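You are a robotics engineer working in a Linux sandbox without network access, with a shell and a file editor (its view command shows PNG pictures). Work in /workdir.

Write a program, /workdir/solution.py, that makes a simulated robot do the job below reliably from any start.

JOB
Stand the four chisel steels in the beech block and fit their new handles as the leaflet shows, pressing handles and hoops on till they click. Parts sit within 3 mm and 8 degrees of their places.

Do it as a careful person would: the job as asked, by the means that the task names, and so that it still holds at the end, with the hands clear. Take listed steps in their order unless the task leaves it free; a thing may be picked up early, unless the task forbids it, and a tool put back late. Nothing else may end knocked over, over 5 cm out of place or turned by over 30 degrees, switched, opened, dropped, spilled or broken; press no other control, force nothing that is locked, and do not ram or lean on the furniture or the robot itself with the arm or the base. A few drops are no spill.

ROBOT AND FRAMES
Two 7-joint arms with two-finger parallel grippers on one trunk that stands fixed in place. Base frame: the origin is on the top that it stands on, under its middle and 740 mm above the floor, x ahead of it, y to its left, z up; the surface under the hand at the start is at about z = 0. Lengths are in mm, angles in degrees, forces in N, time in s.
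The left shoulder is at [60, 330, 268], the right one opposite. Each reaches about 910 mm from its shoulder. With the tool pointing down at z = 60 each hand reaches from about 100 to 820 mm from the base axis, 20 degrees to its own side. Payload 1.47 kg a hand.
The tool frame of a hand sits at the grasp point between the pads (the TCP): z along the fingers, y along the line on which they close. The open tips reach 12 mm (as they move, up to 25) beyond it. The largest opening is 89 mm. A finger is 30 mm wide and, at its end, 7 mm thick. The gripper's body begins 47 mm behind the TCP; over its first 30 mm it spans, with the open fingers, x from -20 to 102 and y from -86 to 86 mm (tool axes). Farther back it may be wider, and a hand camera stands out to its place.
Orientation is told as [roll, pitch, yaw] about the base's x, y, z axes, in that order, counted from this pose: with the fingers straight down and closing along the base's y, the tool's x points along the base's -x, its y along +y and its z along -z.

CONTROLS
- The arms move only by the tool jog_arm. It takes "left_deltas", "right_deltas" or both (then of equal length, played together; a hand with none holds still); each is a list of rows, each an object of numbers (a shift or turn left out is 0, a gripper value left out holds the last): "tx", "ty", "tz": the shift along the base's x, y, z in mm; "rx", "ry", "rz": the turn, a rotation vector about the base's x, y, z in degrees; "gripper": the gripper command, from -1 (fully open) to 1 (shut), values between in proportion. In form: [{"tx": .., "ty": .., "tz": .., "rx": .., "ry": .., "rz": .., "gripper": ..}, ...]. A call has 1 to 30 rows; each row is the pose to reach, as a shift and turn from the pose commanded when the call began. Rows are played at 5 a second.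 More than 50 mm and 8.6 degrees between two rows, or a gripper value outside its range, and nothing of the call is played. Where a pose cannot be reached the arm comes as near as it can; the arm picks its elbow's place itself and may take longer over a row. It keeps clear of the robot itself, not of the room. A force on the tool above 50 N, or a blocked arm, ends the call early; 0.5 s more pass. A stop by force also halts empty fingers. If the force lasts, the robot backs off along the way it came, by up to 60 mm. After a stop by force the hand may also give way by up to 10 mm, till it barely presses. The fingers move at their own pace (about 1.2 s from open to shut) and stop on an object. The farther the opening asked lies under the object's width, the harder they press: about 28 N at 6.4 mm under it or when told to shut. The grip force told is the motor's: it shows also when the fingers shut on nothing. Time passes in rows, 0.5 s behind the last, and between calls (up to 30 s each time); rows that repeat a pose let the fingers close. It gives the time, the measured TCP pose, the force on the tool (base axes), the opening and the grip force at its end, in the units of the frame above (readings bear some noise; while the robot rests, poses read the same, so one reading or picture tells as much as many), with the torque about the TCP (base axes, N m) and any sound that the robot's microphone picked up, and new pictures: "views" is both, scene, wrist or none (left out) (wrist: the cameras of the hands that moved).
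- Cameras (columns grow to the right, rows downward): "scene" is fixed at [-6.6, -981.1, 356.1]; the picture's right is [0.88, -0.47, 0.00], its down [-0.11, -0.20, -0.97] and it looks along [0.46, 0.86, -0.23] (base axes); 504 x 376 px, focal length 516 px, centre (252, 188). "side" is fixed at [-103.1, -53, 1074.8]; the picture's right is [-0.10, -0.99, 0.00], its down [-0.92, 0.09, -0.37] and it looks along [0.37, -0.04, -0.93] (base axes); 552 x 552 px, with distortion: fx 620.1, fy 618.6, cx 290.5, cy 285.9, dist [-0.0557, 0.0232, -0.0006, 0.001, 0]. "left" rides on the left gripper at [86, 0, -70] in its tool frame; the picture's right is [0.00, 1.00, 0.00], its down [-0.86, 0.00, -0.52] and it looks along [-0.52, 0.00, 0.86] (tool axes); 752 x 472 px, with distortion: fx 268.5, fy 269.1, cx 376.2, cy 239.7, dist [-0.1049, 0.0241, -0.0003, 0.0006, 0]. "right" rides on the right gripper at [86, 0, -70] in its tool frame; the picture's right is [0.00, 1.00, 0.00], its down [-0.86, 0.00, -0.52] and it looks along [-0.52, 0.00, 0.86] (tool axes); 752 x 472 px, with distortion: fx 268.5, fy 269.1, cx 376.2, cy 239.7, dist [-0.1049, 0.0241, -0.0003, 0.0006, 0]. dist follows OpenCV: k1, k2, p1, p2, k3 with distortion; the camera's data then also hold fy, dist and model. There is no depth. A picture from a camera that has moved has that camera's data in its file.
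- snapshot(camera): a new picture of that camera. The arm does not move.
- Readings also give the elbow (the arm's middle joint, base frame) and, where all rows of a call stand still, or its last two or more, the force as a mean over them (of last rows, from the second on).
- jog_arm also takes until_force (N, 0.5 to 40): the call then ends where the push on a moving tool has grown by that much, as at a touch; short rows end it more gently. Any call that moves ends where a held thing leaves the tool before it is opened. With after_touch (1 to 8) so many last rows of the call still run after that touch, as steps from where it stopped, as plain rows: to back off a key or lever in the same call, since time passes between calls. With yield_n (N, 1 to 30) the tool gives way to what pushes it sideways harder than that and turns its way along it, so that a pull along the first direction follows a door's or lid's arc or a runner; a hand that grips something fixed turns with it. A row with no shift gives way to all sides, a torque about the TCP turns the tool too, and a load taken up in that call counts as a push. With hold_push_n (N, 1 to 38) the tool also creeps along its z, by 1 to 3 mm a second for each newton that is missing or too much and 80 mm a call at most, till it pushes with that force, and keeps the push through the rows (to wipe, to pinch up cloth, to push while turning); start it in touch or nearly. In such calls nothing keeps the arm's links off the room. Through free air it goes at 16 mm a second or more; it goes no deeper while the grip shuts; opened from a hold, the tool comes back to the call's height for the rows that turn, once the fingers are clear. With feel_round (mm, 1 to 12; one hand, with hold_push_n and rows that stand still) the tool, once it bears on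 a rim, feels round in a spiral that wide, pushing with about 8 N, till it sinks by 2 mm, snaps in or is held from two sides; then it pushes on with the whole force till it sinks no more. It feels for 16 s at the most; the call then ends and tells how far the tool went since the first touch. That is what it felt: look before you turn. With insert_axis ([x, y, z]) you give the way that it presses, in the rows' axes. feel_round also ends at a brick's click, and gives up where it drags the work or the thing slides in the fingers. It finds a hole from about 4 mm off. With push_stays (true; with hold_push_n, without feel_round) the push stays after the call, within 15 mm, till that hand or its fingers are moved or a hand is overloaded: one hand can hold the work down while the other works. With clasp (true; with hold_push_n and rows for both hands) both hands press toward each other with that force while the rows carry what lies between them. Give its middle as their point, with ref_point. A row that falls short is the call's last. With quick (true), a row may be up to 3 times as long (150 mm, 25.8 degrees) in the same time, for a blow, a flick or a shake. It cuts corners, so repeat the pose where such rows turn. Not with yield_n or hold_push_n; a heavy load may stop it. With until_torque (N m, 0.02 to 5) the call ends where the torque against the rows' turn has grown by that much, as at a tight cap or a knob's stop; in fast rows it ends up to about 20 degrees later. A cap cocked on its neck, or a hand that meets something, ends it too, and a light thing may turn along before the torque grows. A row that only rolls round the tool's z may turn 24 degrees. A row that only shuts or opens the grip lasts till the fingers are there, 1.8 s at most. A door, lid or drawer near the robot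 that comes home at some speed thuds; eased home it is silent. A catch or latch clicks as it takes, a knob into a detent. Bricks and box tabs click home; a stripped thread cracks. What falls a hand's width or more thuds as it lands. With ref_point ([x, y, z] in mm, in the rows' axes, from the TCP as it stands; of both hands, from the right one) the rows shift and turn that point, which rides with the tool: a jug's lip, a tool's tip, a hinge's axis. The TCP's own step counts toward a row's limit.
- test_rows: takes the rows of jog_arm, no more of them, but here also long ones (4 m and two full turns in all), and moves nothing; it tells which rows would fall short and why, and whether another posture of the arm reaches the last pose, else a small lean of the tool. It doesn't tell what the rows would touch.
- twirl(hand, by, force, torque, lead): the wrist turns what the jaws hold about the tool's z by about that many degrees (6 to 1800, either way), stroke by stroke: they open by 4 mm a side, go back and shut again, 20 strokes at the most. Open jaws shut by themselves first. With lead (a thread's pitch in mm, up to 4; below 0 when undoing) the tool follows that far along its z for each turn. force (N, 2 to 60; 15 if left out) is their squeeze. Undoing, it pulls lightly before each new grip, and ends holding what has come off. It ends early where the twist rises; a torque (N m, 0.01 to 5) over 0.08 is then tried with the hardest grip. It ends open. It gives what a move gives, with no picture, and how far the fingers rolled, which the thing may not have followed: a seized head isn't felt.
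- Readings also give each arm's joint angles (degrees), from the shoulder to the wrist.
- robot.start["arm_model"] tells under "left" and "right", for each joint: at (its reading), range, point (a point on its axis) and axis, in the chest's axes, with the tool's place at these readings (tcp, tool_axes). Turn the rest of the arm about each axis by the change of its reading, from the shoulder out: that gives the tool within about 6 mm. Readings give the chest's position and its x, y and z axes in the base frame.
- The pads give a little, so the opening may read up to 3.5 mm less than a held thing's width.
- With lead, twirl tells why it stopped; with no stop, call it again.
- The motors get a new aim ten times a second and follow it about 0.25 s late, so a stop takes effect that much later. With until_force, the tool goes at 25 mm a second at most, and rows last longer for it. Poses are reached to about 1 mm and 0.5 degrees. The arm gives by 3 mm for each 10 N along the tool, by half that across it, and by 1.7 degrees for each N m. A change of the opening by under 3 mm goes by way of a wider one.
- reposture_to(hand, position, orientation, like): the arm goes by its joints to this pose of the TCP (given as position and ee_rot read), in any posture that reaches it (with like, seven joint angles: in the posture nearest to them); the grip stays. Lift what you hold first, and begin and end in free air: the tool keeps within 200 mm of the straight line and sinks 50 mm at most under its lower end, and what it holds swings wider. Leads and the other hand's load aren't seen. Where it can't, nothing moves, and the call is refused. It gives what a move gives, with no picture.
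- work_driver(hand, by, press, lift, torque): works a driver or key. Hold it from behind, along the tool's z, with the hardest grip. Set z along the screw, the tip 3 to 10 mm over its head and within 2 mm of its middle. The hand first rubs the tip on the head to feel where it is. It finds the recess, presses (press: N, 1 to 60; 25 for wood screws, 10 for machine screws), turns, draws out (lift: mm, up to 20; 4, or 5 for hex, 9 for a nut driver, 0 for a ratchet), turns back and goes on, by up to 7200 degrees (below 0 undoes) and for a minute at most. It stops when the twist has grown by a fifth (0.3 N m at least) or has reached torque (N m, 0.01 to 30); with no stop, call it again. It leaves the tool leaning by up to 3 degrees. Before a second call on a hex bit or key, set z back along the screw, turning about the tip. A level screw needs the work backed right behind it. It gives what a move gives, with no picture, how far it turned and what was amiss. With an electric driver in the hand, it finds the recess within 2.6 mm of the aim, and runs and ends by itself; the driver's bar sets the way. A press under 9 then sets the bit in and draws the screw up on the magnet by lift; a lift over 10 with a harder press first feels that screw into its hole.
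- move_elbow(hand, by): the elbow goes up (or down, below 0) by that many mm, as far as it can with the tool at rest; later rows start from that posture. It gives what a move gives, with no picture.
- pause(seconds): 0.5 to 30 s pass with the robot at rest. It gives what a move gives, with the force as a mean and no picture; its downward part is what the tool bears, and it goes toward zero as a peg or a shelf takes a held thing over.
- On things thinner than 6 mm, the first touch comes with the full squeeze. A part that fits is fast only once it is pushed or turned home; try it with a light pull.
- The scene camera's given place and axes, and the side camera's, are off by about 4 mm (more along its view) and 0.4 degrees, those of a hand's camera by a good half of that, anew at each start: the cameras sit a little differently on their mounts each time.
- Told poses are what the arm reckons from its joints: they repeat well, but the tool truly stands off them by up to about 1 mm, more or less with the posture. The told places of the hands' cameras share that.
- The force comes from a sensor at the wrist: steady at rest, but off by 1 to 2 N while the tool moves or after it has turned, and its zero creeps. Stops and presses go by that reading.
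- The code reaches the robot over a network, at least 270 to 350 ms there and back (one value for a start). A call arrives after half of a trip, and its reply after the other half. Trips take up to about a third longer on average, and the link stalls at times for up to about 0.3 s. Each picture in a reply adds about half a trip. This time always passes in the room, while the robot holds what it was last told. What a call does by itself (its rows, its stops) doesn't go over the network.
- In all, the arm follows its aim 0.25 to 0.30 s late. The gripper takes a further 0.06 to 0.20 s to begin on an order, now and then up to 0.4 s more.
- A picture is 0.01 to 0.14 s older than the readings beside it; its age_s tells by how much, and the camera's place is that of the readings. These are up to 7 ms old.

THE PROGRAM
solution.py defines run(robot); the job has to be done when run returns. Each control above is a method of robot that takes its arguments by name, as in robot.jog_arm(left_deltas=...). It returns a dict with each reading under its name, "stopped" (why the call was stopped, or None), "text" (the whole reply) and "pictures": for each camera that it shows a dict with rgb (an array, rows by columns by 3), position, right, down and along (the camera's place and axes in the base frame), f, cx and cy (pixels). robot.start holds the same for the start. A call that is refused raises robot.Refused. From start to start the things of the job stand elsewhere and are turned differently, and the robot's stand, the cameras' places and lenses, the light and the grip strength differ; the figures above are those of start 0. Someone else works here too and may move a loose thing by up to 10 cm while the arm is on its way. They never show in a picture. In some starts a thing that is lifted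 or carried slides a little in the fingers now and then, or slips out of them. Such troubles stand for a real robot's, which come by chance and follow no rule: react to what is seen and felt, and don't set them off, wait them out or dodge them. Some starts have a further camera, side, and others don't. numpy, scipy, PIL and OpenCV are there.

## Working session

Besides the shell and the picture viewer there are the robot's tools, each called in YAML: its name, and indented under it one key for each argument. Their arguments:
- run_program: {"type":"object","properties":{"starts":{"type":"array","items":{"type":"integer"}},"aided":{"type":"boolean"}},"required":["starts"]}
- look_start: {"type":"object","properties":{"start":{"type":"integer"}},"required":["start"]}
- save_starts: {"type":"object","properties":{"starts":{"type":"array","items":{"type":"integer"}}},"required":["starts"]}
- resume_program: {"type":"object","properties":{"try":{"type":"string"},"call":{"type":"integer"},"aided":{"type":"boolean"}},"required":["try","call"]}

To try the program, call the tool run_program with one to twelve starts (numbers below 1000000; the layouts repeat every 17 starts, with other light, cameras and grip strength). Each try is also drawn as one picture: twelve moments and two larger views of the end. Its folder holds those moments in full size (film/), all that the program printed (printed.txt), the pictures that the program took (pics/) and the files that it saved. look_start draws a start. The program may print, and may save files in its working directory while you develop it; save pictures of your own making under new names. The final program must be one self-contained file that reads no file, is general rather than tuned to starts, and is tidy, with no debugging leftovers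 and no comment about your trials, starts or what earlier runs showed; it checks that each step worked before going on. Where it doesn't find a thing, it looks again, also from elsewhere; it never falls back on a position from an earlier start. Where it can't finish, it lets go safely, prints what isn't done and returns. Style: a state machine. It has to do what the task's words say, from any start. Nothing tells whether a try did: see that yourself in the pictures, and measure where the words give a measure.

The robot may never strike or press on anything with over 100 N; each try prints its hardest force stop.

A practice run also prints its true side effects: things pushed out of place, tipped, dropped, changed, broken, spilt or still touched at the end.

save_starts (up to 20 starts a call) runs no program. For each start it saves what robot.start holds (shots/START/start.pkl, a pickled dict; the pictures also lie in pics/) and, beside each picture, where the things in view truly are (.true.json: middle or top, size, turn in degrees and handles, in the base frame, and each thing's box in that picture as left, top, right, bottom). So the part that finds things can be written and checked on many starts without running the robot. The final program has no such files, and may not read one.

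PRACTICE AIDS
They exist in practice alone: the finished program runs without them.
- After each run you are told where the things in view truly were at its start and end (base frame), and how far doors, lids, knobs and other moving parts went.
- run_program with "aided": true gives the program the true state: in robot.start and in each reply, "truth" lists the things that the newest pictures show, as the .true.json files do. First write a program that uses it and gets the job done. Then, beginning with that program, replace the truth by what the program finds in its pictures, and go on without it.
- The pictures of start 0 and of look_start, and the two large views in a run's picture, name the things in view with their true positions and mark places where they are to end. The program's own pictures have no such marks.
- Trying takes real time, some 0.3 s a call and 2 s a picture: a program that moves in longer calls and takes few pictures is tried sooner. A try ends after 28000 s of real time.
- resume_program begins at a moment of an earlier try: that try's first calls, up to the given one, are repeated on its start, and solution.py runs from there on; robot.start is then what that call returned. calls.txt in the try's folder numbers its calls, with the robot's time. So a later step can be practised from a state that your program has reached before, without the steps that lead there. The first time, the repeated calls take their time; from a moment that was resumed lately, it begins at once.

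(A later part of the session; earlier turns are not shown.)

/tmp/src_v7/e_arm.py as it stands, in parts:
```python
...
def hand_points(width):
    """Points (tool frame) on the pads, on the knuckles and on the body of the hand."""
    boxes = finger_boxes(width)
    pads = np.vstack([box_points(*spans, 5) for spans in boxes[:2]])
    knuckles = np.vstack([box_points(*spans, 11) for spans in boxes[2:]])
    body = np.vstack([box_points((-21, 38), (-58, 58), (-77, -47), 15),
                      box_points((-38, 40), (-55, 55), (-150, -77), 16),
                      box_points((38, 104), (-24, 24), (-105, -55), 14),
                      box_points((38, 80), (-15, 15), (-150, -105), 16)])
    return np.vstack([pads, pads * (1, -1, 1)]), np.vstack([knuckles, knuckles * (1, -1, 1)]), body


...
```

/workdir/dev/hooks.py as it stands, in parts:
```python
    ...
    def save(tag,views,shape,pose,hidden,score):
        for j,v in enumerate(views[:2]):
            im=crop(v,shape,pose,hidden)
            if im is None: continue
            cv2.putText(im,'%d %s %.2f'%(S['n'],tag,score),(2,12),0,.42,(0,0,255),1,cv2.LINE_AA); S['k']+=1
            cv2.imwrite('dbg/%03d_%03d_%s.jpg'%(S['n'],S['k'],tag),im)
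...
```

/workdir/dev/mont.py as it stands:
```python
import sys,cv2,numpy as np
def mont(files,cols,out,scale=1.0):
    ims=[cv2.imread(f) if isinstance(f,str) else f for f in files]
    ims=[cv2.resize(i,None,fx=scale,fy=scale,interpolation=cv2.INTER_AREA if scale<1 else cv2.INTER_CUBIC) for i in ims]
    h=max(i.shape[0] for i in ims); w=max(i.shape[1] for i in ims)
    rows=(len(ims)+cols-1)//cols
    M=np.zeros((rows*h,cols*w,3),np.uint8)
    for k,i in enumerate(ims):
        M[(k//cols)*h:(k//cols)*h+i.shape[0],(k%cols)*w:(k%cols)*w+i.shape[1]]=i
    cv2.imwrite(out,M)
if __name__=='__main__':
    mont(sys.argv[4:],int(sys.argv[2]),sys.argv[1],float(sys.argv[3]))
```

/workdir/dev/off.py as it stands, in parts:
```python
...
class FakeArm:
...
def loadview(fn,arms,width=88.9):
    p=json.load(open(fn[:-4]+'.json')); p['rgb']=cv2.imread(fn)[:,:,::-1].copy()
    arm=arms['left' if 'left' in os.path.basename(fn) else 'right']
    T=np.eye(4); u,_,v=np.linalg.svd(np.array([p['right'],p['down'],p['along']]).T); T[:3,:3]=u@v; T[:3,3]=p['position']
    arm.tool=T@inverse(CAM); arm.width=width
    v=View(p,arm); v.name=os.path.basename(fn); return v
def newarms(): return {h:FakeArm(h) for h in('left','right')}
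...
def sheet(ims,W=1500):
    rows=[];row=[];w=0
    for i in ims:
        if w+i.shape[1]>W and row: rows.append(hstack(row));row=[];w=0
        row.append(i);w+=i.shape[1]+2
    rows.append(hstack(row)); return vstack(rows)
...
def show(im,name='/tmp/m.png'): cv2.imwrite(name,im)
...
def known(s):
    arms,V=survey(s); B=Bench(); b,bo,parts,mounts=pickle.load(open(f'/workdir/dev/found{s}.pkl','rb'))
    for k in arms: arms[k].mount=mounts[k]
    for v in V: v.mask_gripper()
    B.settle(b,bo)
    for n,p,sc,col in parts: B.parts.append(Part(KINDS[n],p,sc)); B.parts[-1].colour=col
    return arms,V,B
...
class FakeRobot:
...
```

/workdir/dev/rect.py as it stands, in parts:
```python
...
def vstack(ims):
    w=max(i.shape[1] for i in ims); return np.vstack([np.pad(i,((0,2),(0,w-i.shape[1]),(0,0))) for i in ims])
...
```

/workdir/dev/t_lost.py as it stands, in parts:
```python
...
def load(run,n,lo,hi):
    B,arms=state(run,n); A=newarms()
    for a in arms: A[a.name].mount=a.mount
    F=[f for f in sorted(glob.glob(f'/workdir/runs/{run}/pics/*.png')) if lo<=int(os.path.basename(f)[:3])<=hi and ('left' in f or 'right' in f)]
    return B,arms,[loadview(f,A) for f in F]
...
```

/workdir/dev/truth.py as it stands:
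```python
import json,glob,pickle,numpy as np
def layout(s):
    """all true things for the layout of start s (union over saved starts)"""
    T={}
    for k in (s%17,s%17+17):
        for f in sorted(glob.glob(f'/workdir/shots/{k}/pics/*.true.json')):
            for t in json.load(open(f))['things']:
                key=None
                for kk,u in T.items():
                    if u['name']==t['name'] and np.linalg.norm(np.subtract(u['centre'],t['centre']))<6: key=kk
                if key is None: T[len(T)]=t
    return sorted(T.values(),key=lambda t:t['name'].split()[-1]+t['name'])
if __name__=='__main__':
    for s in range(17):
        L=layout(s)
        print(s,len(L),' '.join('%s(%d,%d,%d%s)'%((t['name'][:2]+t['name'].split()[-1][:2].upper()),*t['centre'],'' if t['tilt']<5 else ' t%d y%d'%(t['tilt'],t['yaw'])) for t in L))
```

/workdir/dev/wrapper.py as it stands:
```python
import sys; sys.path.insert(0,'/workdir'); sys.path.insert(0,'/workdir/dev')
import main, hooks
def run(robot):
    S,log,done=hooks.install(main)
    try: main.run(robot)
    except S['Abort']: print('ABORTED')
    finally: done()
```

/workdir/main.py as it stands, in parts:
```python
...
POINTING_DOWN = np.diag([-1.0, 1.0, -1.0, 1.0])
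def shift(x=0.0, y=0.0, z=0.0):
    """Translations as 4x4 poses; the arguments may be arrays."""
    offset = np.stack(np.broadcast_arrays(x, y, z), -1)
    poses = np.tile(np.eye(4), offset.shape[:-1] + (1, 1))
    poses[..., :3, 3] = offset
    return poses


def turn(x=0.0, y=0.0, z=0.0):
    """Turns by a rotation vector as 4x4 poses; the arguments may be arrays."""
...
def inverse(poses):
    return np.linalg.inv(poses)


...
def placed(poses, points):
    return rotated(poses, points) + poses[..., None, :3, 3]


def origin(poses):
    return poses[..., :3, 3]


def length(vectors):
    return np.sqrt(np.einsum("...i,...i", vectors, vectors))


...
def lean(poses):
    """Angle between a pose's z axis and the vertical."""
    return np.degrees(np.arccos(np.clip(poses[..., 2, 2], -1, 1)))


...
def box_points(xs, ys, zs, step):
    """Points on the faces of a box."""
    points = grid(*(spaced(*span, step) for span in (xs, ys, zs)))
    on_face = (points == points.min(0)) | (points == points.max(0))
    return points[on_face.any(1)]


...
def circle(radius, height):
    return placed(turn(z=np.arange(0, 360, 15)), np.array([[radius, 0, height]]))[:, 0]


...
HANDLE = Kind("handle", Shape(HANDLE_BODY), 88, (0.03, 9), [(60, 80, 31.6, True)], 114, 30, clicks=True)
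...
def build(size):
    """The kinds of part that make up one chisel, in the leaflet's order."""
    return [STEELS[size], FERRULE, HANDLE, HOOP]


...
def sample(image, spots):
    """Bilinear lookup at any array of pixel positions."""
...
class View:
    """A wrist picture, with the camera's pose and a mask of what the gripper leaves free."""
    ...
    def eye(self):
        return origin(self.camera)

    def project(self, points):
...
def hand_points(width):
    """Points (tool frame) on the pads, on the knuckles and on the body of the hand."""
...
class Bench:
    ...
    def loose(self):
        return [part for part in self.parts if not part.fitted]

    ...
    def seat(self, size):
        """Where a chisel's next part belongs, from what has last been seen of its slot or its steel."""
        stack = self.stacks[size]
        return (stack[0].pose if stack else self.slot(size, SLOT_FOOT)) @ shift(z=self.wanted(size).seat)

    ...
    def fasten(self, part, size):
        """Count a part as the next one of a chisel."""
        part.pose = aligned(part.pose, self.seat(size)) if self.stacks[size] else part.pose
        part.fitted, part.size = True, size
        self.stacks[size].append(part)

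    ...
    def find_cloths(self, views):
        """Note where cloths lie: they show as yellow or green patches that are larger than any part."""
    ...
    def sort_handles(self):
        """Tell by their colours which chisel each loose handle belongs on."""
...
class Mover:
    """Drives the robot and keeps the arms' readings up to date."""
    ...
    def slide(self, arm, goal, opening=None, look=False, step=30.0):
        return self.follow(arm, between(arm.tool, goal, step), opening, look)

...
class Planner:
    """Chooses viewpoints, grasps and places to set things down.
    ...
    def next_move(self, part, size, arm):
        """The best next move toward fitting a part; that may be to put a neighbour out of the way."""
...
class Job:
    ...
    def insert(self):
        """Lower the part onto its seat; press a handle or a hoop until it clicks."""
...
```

```bash
cd /workdir; sed -n 109,125p runs/033_start130/log.txt | cut -c1-200; ls runs/033_start130/pics | grep png | awk -F_ '$1>195 && $1<290' | tr '\n' ' '
```

```text
    is_in_place 0.81 [ 0.  -0.1  0.2] [-0. -0. -0.]
    found han(132,12,0)0.71 han(392,-33,0)0.70 han(513,-296,0)0.67 han(392,-142,0)0.64 fer(404,13,0)0.58 hoo(201,-342,0)0.73 hoo(270,-383,0)0.68 hoo(172,-121,0)0.67 hoo(419,-432,0)0.65 missing []
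#267 t612 locate ferrule [404.7  13.4  19.6] -> slot 3
    fit ferrule 1 0.76 [405.2  14.6  19.6] d [0.5 1.3 0. ] lean 0 TRUE[-0.2 -1.6  0.4] t0
    fit ferrule 2 0.77 [405.1  14.5  19.6] d [-0.1 -0.1  0. ] lean 0 TRUE[-0.1 -1.5  0.4] t0
    orient ferrule lean 0  conv 0.36 -> 0.41 TRUE[-0.1 -1.5  0.4] t0
    plan ferrule left 5.2 fit +29 +30 w 23 39 z 47.3
    fit ferrule 1 0.80 [405.2  14.8  19.6] d [ 0.1  0.3 -0. ] lean 0 TRUE[-0.2 -1.8  0.4] t0
   #280 jog_arm 4  [405.7  15.8  47.8] F [0.  0.2 0.1] w 38.9
    held 0.74 [ 0.1  0.8 -0. ] [ 0.3 -0.4 -0. ] TRUE[-0.  -1.2 -0.4] t2
    sight_chisel 0.45 [ 0.9  1.3 30. ] axis [1.9 0.8] [ 286.5 -115.9   99.4] TRUE[-0.5 -1.1  0.6] t2 y-90
   #287 jog_arm 3 STOP row 19:  [ 291.  -114.3  175.8] F [-0.2  0.3  0.7] w 22.8
    check 0.68 [ 2.9  2.  77.7] axis [2.  0.7] [ 288.5 -115.3  147.1] TRUE[-0.5 -1.7  0.9] t2
#289 t658 locate handle [132.4  12.9  56.9] -> slot 0
    fit handle 1 0.71 [132.8  13.   57.2] d [0.3 0.2 0.4] lean 0 TRUE[ 0.2 -1.  -0.2] t0
    plan handle left 0.3 fit +0 +2 w 31.6 47.6 z 75.9
    fit handle 1 0.74 [132.9  13.2  57.3] d [0.1 0.2 0. ] lean 0 TRUE[ 0.1 -1.2 -0.3] t0
201_right.png 207_right.png 211_left.png 214_left.png 219_left.png 226_left.png 232_left.png 234_left.png 236_left.png 239_left.png 247_left.png 249_left.png 254_right.png 256_right.png 260_left.png 262_left.png 268_right.png 277_left.png 279_left.png 281_left.png 283_left.png 285_left.png 288_left.png 
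```

```bash
cd /workdir; python3 - <<'E'
from PIL import Image
names=['214_left','219_left','226_left','232_left','254_right','256_right']
W,H=752,472
im=Image.new('RGB',(2*W,3*H))
for i,n in enumerate(names):
    im.paste(Image.open(f'runs/033_start130/pics/{n}.png'),((i%2)*W,(i//2)*H))
im.resize((1128,1062)).save('/tmp/m.png')
E
sed -n 160,200p runs/033_start130/calls.txt | tr '\n' ';'
```

```text
160 372.3 s jog_arm;161 373.9 s move_elbow;162 374.3 s test_rows;163 375.7 s jog_arm;164 378.9 s jog_arm;165 380.9 s jog_arm;166 382.9 s jog_arm;167 383.2 s test_rows;168 386.1 s jog_arm;169 386.5 s test_rows;170 388.3 s jog_arm;171 392.8 s jog_arm;172 394.6 s jog_arm;173 396.1 s jog_arm;174 402.6 s jog_arm;175 404.3 s reposture_to;176 404.6 s test_rows;177 411.0 s jog_arm;178 412.7 s move_elbow;179 413.1 s test_rows;180 416.1 s jog_arm;181 419.2 s jog_arm;182 419.5 s test_rows;183 426.3 s jog_arm;184 429.1 s jog_arm;185 429.6 s test_rows;186 431.1 s jog_arm;187 433.9 s jog_arm;188 435.7 s jog_arm;189 437.7 s jog_arm;190 438.0 s test_rows;191 440.6 s jog_arm;192 441.1 s test_rows;193 442.9 s jog_arm;194 447.3 s jog_arm;195 448.9 s jog_arm;196 450.3 s jog_arm;197 450.9 s test_rows;198 453.5 s jog_arm;199 454.1 s test_rows;200 456.3 s jog_arm;
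```

View /tmp/m.png

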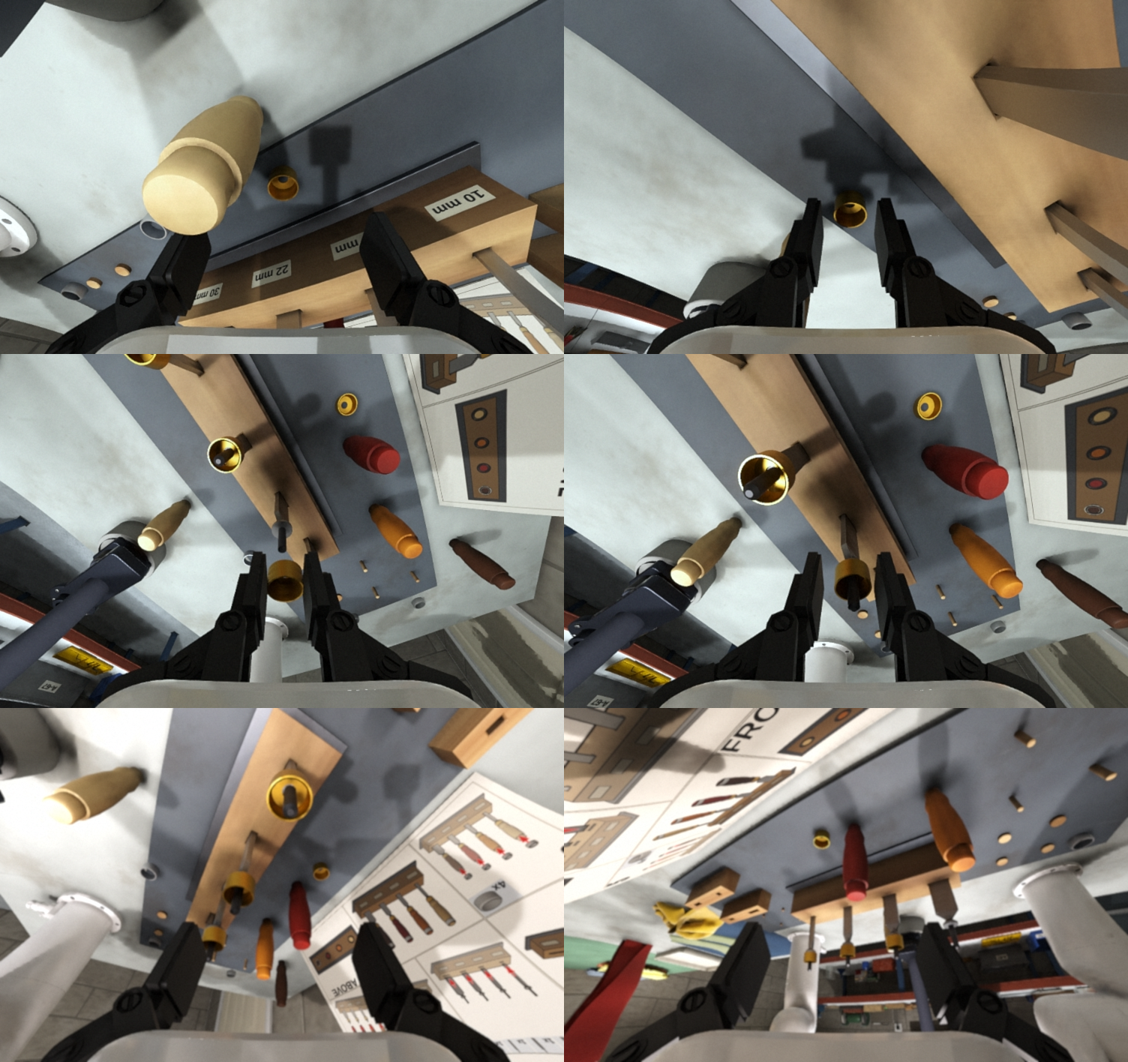

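```bash
cd /workdir; python3 - <<'E'
import sys; sys.path.insert(0,'dev')
from off import *
R=pickle.load(open('runs/033_start130/dbg/rec.pkl','rb'))
for r in R:
    if r['tag']=='fit' and r['n'] in range(200,236):
        T=r['views'][-1][2]; print(r['n'],r['views'][-1][0],origin(T),'x',T[:3,0],'y',T[:3,1])
        T=T.copy(); T[2,3]=44.8
        print('   handle top in tool frame',placed(inverse(T),np.array([[393,-34,126.5]])))
print([ (t['name'],t['centre']) for t in R[-1]['truth']['things']][:0] if isinstance(R[-1]['truth'],dict) else '')
E
ls start0/pics; python3 -c "
from PIL import Image
im=Image.open('runs/033_start130/film.png'); print(im.size)"; ls runs/033_start130/film
```

```text
000_left.json
000_left.png
000_right.json
000_right.png
000_scene.json
000_scene.png
000_side.json
000_side.png
(1280, 1000)
00_0s.png
01_38s.png
02_64s.png
03_138s.png
04_199s.png
05_286s.png
06_354s.png
07_492s.png
08_685s.png
09_894s.png
10_998s.png
11_1112s.png
```

```bash
cd /workdir; python3 - <<'E'
import sys; sys.path.insert(0,'dev')
from off import *
R=pickle.load(open('runs/033_start130/dbg/rec.pkl','rb'))
for r in R:
    if r['n'] in range(200,236):
        T=r['views'][-1][2]; print(r['tag'],r['n'],r['views'][-1][0],origin(T),'x',T[:3,0],'y',T[:3,1])
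        T=T.copy(); T[2,3]=44.8
        print('   handle top in tool frame',placed(inverse(T),np.array([[393,-34,126.5]])))
E
```

```text
orient 200 left [409.   21.5  57.2] x [ 0.49  0.85 -0.21] y [ 0.86 -0.5  -0.  ]
   handle top in tool frame [[-71.66  13.85 -68.44]]
orient 224 left [396.2  31.9 124.9] x [ 0.45 -0.79 -0.42] y [-0.87 -0.49  0.  ]
   handle top in tool frame [[ 16.31  35.5  -97.48]]
```

```bash
cd /workdir; python3 - <<'E'
import sys; sys.path.insert(0,'dev')
from off import *
arms=newarms(); ims=[]
for f in sorted(glob.glob('runs/033_start130/pics/*.png')):
    if 'left' not in f and 'right' not in f: continue
    v=loadview(f,arms); T=v.tool
    if length(origin(T)[:2]-[408,23.5])<3 and lean(T)>177:
        print(f,origin(T),'x',T[:3,0],'y',T[:3,1]); T=T.copy(); T[2,3]=44.8
        print('   handle top in tool frame',placed(inverse(T),np.array([[393,-34,126.5]]))); ims.append(v.rgb[:,:,::-1])
show(sheet(ims,1520))
E
```

```text
runs/033_start130/pics/239_left.png [407.99  24.53  66.37] x [ 0.26  0.97 -0.  ] y [ 0.97 -0.26  0.  ]
   handle top in tool frame [[-60.67   1.1  -81.5 ]]
runs/033_start130/pics/268_right.png [407.24  23.71  63.79] x [0.26 0.97 0.  ] y [ 0.97 -0.26  0.  ]
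   handle top in tool frame [[-59.42   1.4  -81.7 ]]
```

View /workdir/start0/pics/000_scene.png

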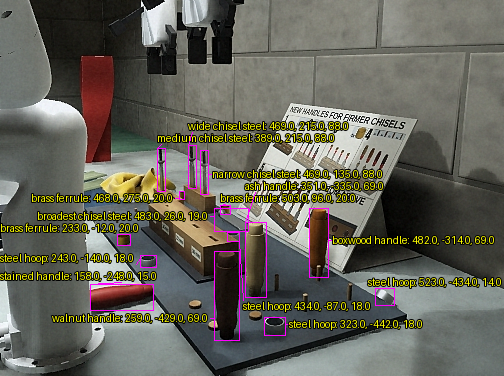

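```bash
cd /workdir; python3 - <<'E'
from PIL import Image
import glob
F=sorted(glob.glob('runs/033_start130/film/*.png'))
ims=[Image.open(f) for f in [F[2],F[4],F[5],F[6],F[7],F[9]]]
print(ims[0].size)
W,H=ims[0].size
im=Image.new('RGB',(3*W,2*H))
for i,a in enumerate(ims): im.paste(a,((i%3)*W,(i//3)*H))
im.save('/tmp/m.png')
E
```

```text
(640, 400)
```

View /tmp/m.png

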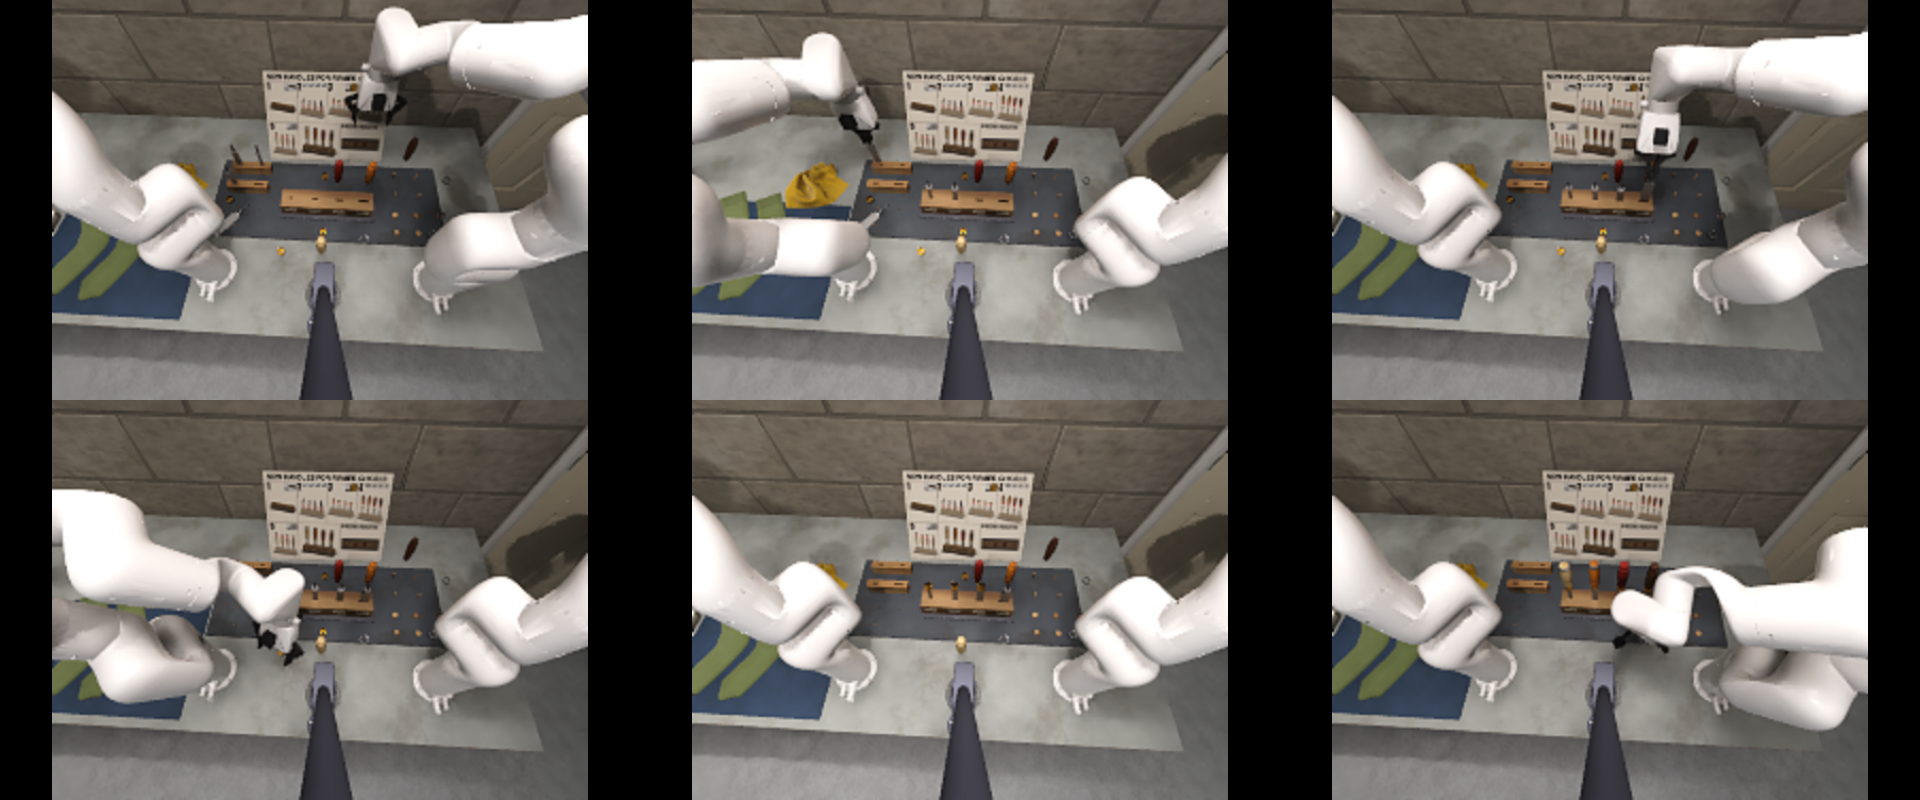

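```bash
cd /workdir; cat > solution.py <<'E'
import sys; sys.path.insert(0,'/workdir')
from main import *
import pickle
def run(robot):
    mv=Mover(robot); L,R=mv.arms; out=[]
    def shot():
        r=robot.snapshot(camera='scene'); out.append((r['pictures']['scene'],R.tool.copy(),R.width))
    mv.slide(R,shift(300,-330,300)@POINTING_DOWN)
    for yaw in (-26,-116):
        mv.slide(R,shift(270,-450,170)@turn(z=yaw)@POINTING_DOWN); shot()
    pickle.dump(out,open('shots.pkl','wb'))
E
```

```text
(no output)
```

run_program:
  starts: [2]
  aided: true

```text
start 2: the program ran to its end; ended at 10 s after 5 calls; force stops 0; side effects: none; picture: runs/034_start2/film.png
truly, at the start (base frame, mm): narrow chisel steel middle [469.0, 235.0, 88.0], turned -90.0 degrees; brass ferrule middle [423.0, 69.0, 20.0], turned -119.0 degrees; medium chisel steel middle [389.0, 315.0, 88.0], turned -90.0 degrees; brass ferrule middle [462.0, 177.0, 20.0], turned 162.0 degrees; wide chisel steel middle [469.0, 315.0, 88.0], turned -90.0 degrees; brass ferrule middle [562.0, 328.0, 8.0], turned -28.0 degrees; broadest chisel steel middle [506.0, 377.0, 17.0], turned -94.0 degrees; brass ferrule middle [231.0, 63.0, 20.0], turned 144.0 degrees; ash handle middle [458.0, -448.0, 15.0], turned 175.0 degrees; steel hoop middle [414.0, -127.0, 18.0], turned -16.0 degrees; boxwood handle middle [453.0, -257.0, 69.0], turned -126.0 degrees; steel hoop middle [247.0, -43.0, 18.0], turned 125.0 degrees; stained handle middle [565.0, -251.0, 57.0], turned 45.0 degrees; steel hoop middle [523.0, -326.0, 14.0], turned -21.0 degrees; walnut handle middle [375.0, -249.0, 69.0], turned -117.0 degrees; steel hoop middle [208.0, -340.0, 14.0], turned 30.0 degrees
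truly, at the end (base frame, mm): narrow chisel steel middle [469.0, 235.0, 88.0], turned -90.0 degrees; brass ferrule middle [423.0, 69.0, 20.0], turned -119.0 degrees; medium chisel steel middle [389.0, 315.0, 88.0], turned -90.0 degrees; brass ferrule middle [462.0, 177.0, 20.0], turned 162.0 degrees; wide chisel steel middle [469.0, 315.0, 88.0], turned -90.0 degrees; brass ferrule middle [562.0, 328.0, 8.0], turned -28.0 degrees; broadest chisel steel middle [506.0, 377.0, 17.0], turned -94.0 degrees; brass ferrule middle [231.0, 63.0, 20.0], turned 144.0 degrees; ash handle middle [458.0, -448.0, 15.0], turned 175.0 degrees; steel hoop middle [414.0, -127.0, 18.0], turned -16.0 degrees; boxwood handle middle [453.0, -257.0, 69.0], turned -126.0 degrees; steel hoop middle [247.0, -43.0, 18.0], turned 125.0 degrees; stained handle middle [565.0, -251.0, 57.0], turned 45.0 degrees; steel hoop middle [523.0, -326.0, 14.0], turned -21.0 degrees; walnut handle middle [375.0, -249.0, 69.0], turned -117.0 degrees; steel hoop middle [208.0, -340.0, 14.0], turned 30.0 degrees
```

```bash
cd /workdir; cp dev/wrapper.py solution.py; cat > dev/t_hand.py <<'E'
from off import *
out=pickle.load(open('runs/034_start2/shots.pkl','rb')); ims=[]
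for k,(p,T,w) in enumerate(out):
    a=FakeArm('r'); a.tool=T; a.width=w; v=View(p,a)
    # rectify onto the tool's plane that faces the camera
    us=np.arange(-130,130,.4); zs=np.arange(-300,30,.4)
    U,Z=np.meshgrid(us,zs); P=np.stack([U,0*U,Z] if k==0 else [0*U,U,Z],-1)
    im=sample(v.rgb,v.project(placed(T,P.reshape(-1,3)).reshape(P.shape)))[:,:,::-1].copy()
    im=(255*(im/255.)**.6).astype(np.uint8)
    for q in np.vstack(hand_points(89)): cv2.circle(im,(int((q[k]+130)/.4),int((q[2]+300)/.4)),2,(0,255,0),-1)
    for u in range(-120,121,20): cv2.putText(im,str(u),(int((u+130)/.4)-10,12),0,.4,(0,0,255)); cv2.line(im,(int((u+130)/.4),15),(int((u+130)/.4),25),(0,0,255))
    for z in range(-280,21,20): cv2.putText(im,str(z),(0,int((z+300)/.4)+4),0,.4,(0,0,255))
    ims.append(im); print(placed(inverse(T),v.eye[None]))
show(sheet(ims,1520))
E
python3 dev/t_hand.py
```

```text
[[  40.94 -543.68 -219.88]]
[[-543.    -36.57 -221.98]]
```

View /tmp/m.png

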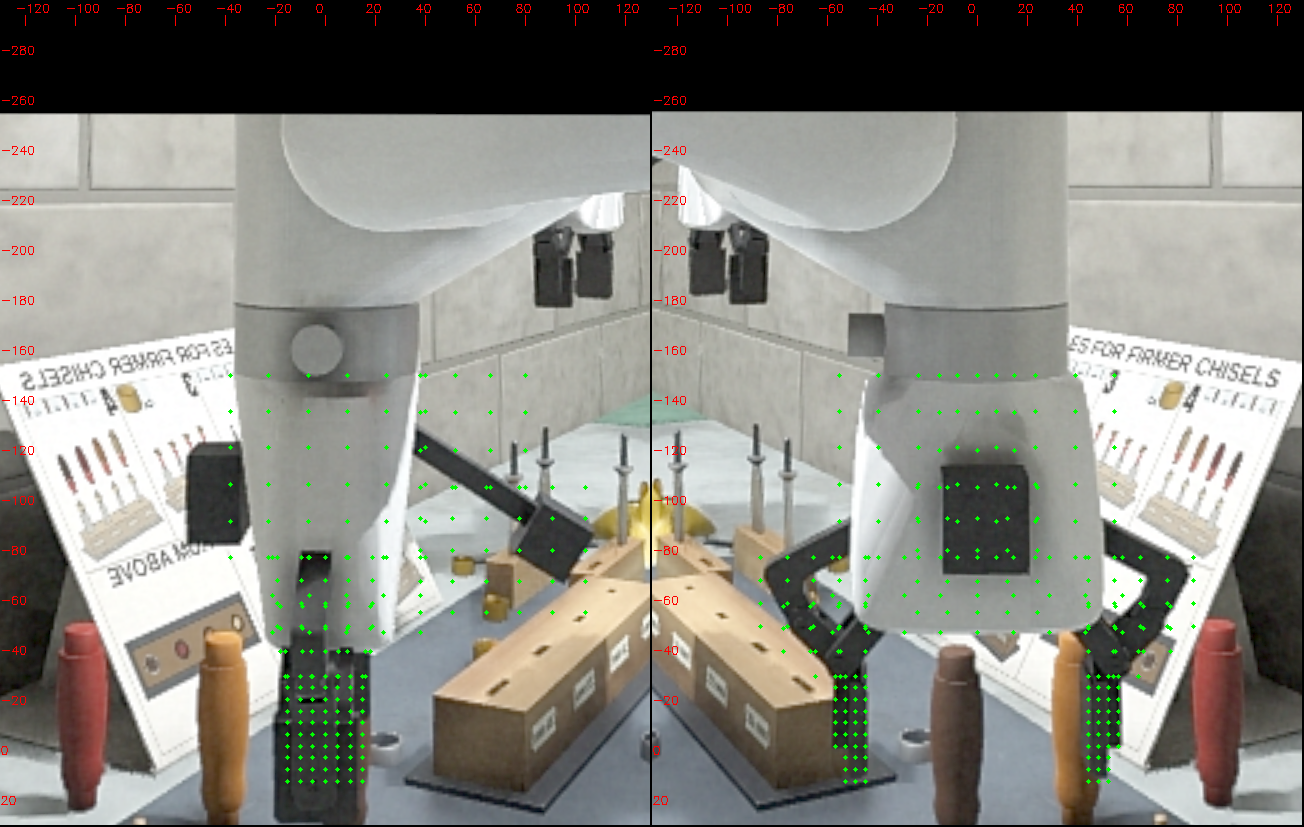

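```bash
cd /workdir; python3 - <<'E'
import sys; sys.path.insert(0,'dev'); from sub import sub
sub('e_arm.py','''                      box_points((38, 104), (-24, 24), (-105, -55), 14),
''','''                      box_points((-55, -38), (-17, 17), (-122, -82), 14),
                      box_points((38, 104), (-24, 24), (-105, -55), 14),
''')
E
bash dev/build.sh; cat > dev/t_plans.py <<'E'
from off import *
for s in map(int,sys.argv[1:]):
    arms,V,B=known(s); mv=Mover(FakeRobot(0)); P=Planner(B,mv.arms); B.find_cloths(V); B.sort_handles(); line=[]
    for step in range(4):
        todo=[p for p in B.loose() if p.kind in [build(k)[step] for k in range(4)]]
        todo.sort(key=lambda p:p.upright==(p.kind is HANDLE))
        for p in todo:
            size=p.size if p.size is not None else [k for k in range(4) if len(B.stacks[k])==step][0]
            m=P.next_move(p,size,mv.arms[0])
            line.append('NONE' if not m else '%.0f%s'%(m.cost,'' if m.fits else 'p' if m.part is p else 'n'))
            p.pose=B.seat(size); B.fasten(p,size)
        line.append('|')
    print(s%17,*line,flush=True)
E
(python3 dev/t_plans.py $(seq 34 42) > /tmp/a.txt &  python3 dev/t_plans.py $(seq 43 50) > /tmp/b.txt; wait); cat /tmp/a.txt /tmp/b.txt
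```

```text
0 0 1 1 10p | 1 1 5 1 | 19p 3 1 1 | 3 3 1 9p |
1 1 1 1 8 | 2 1 2 4 | 1 0 0 0 | 4 2 7 6 |
2 1 1 1 11 | 1 1 1 1 | 7 1 0 1 | 1 3 9p 19p |
3 1 1 1 18p | 1 1 5 8p | 0 0 1 1 | 1 1 5 3 |
4 1 1 1 11p | 2 2 1 4 | 0 0 0 4 | 3 3 3 10p |
5 0 1 1 12p | 1 2 1 18p | 11p 1 0 3 | 6 8 2 6 |
6 1 1 1 13p | 1 4 4 3 | 2 0 0 1 | 1 3 3 33p |
7 0 1 1 18 | 5 2 1 9p | 1 0 0 0 | 4 4 1 20p |
8 1 1 1 10 | 2 1 5 1 | 1 0 1 0 | 3 2 8 11p |
9 1 1 1 8 | 7 1 8 1 | 0 0 0 0 | 1 3 2 6 |
10 1 1 1 18 | 2 1 1 16p | 1 1 1 0 | 3 6 2 3 |
11 1 1 1 12 | 3 7 3 2 | 1 1 0 0 | 7 3 5 1 |
12 1 1 1 12 | 5 2 1 1 | 2 0 0 0 | 3 1 3 9p |
13 1 1 1 11p | 3 1 5 18n | 13p 0 1 0 | 1 2 2 15p |
14 0 0 1 11p | 3 2 2 10p | 0 0 2 1 | 3 8 1 3 |
15 1 1 1 10 | 2 5 5 2 | 12p 0 3 3 | 2 2 4 1 |
16 1 1 1 11p | 1 4 3 2 | 13 13p 0 1 | 4 1 2 11p |
```

```bash
cd /workdir; cp main.py solution.py
```

```text
(no output)
```

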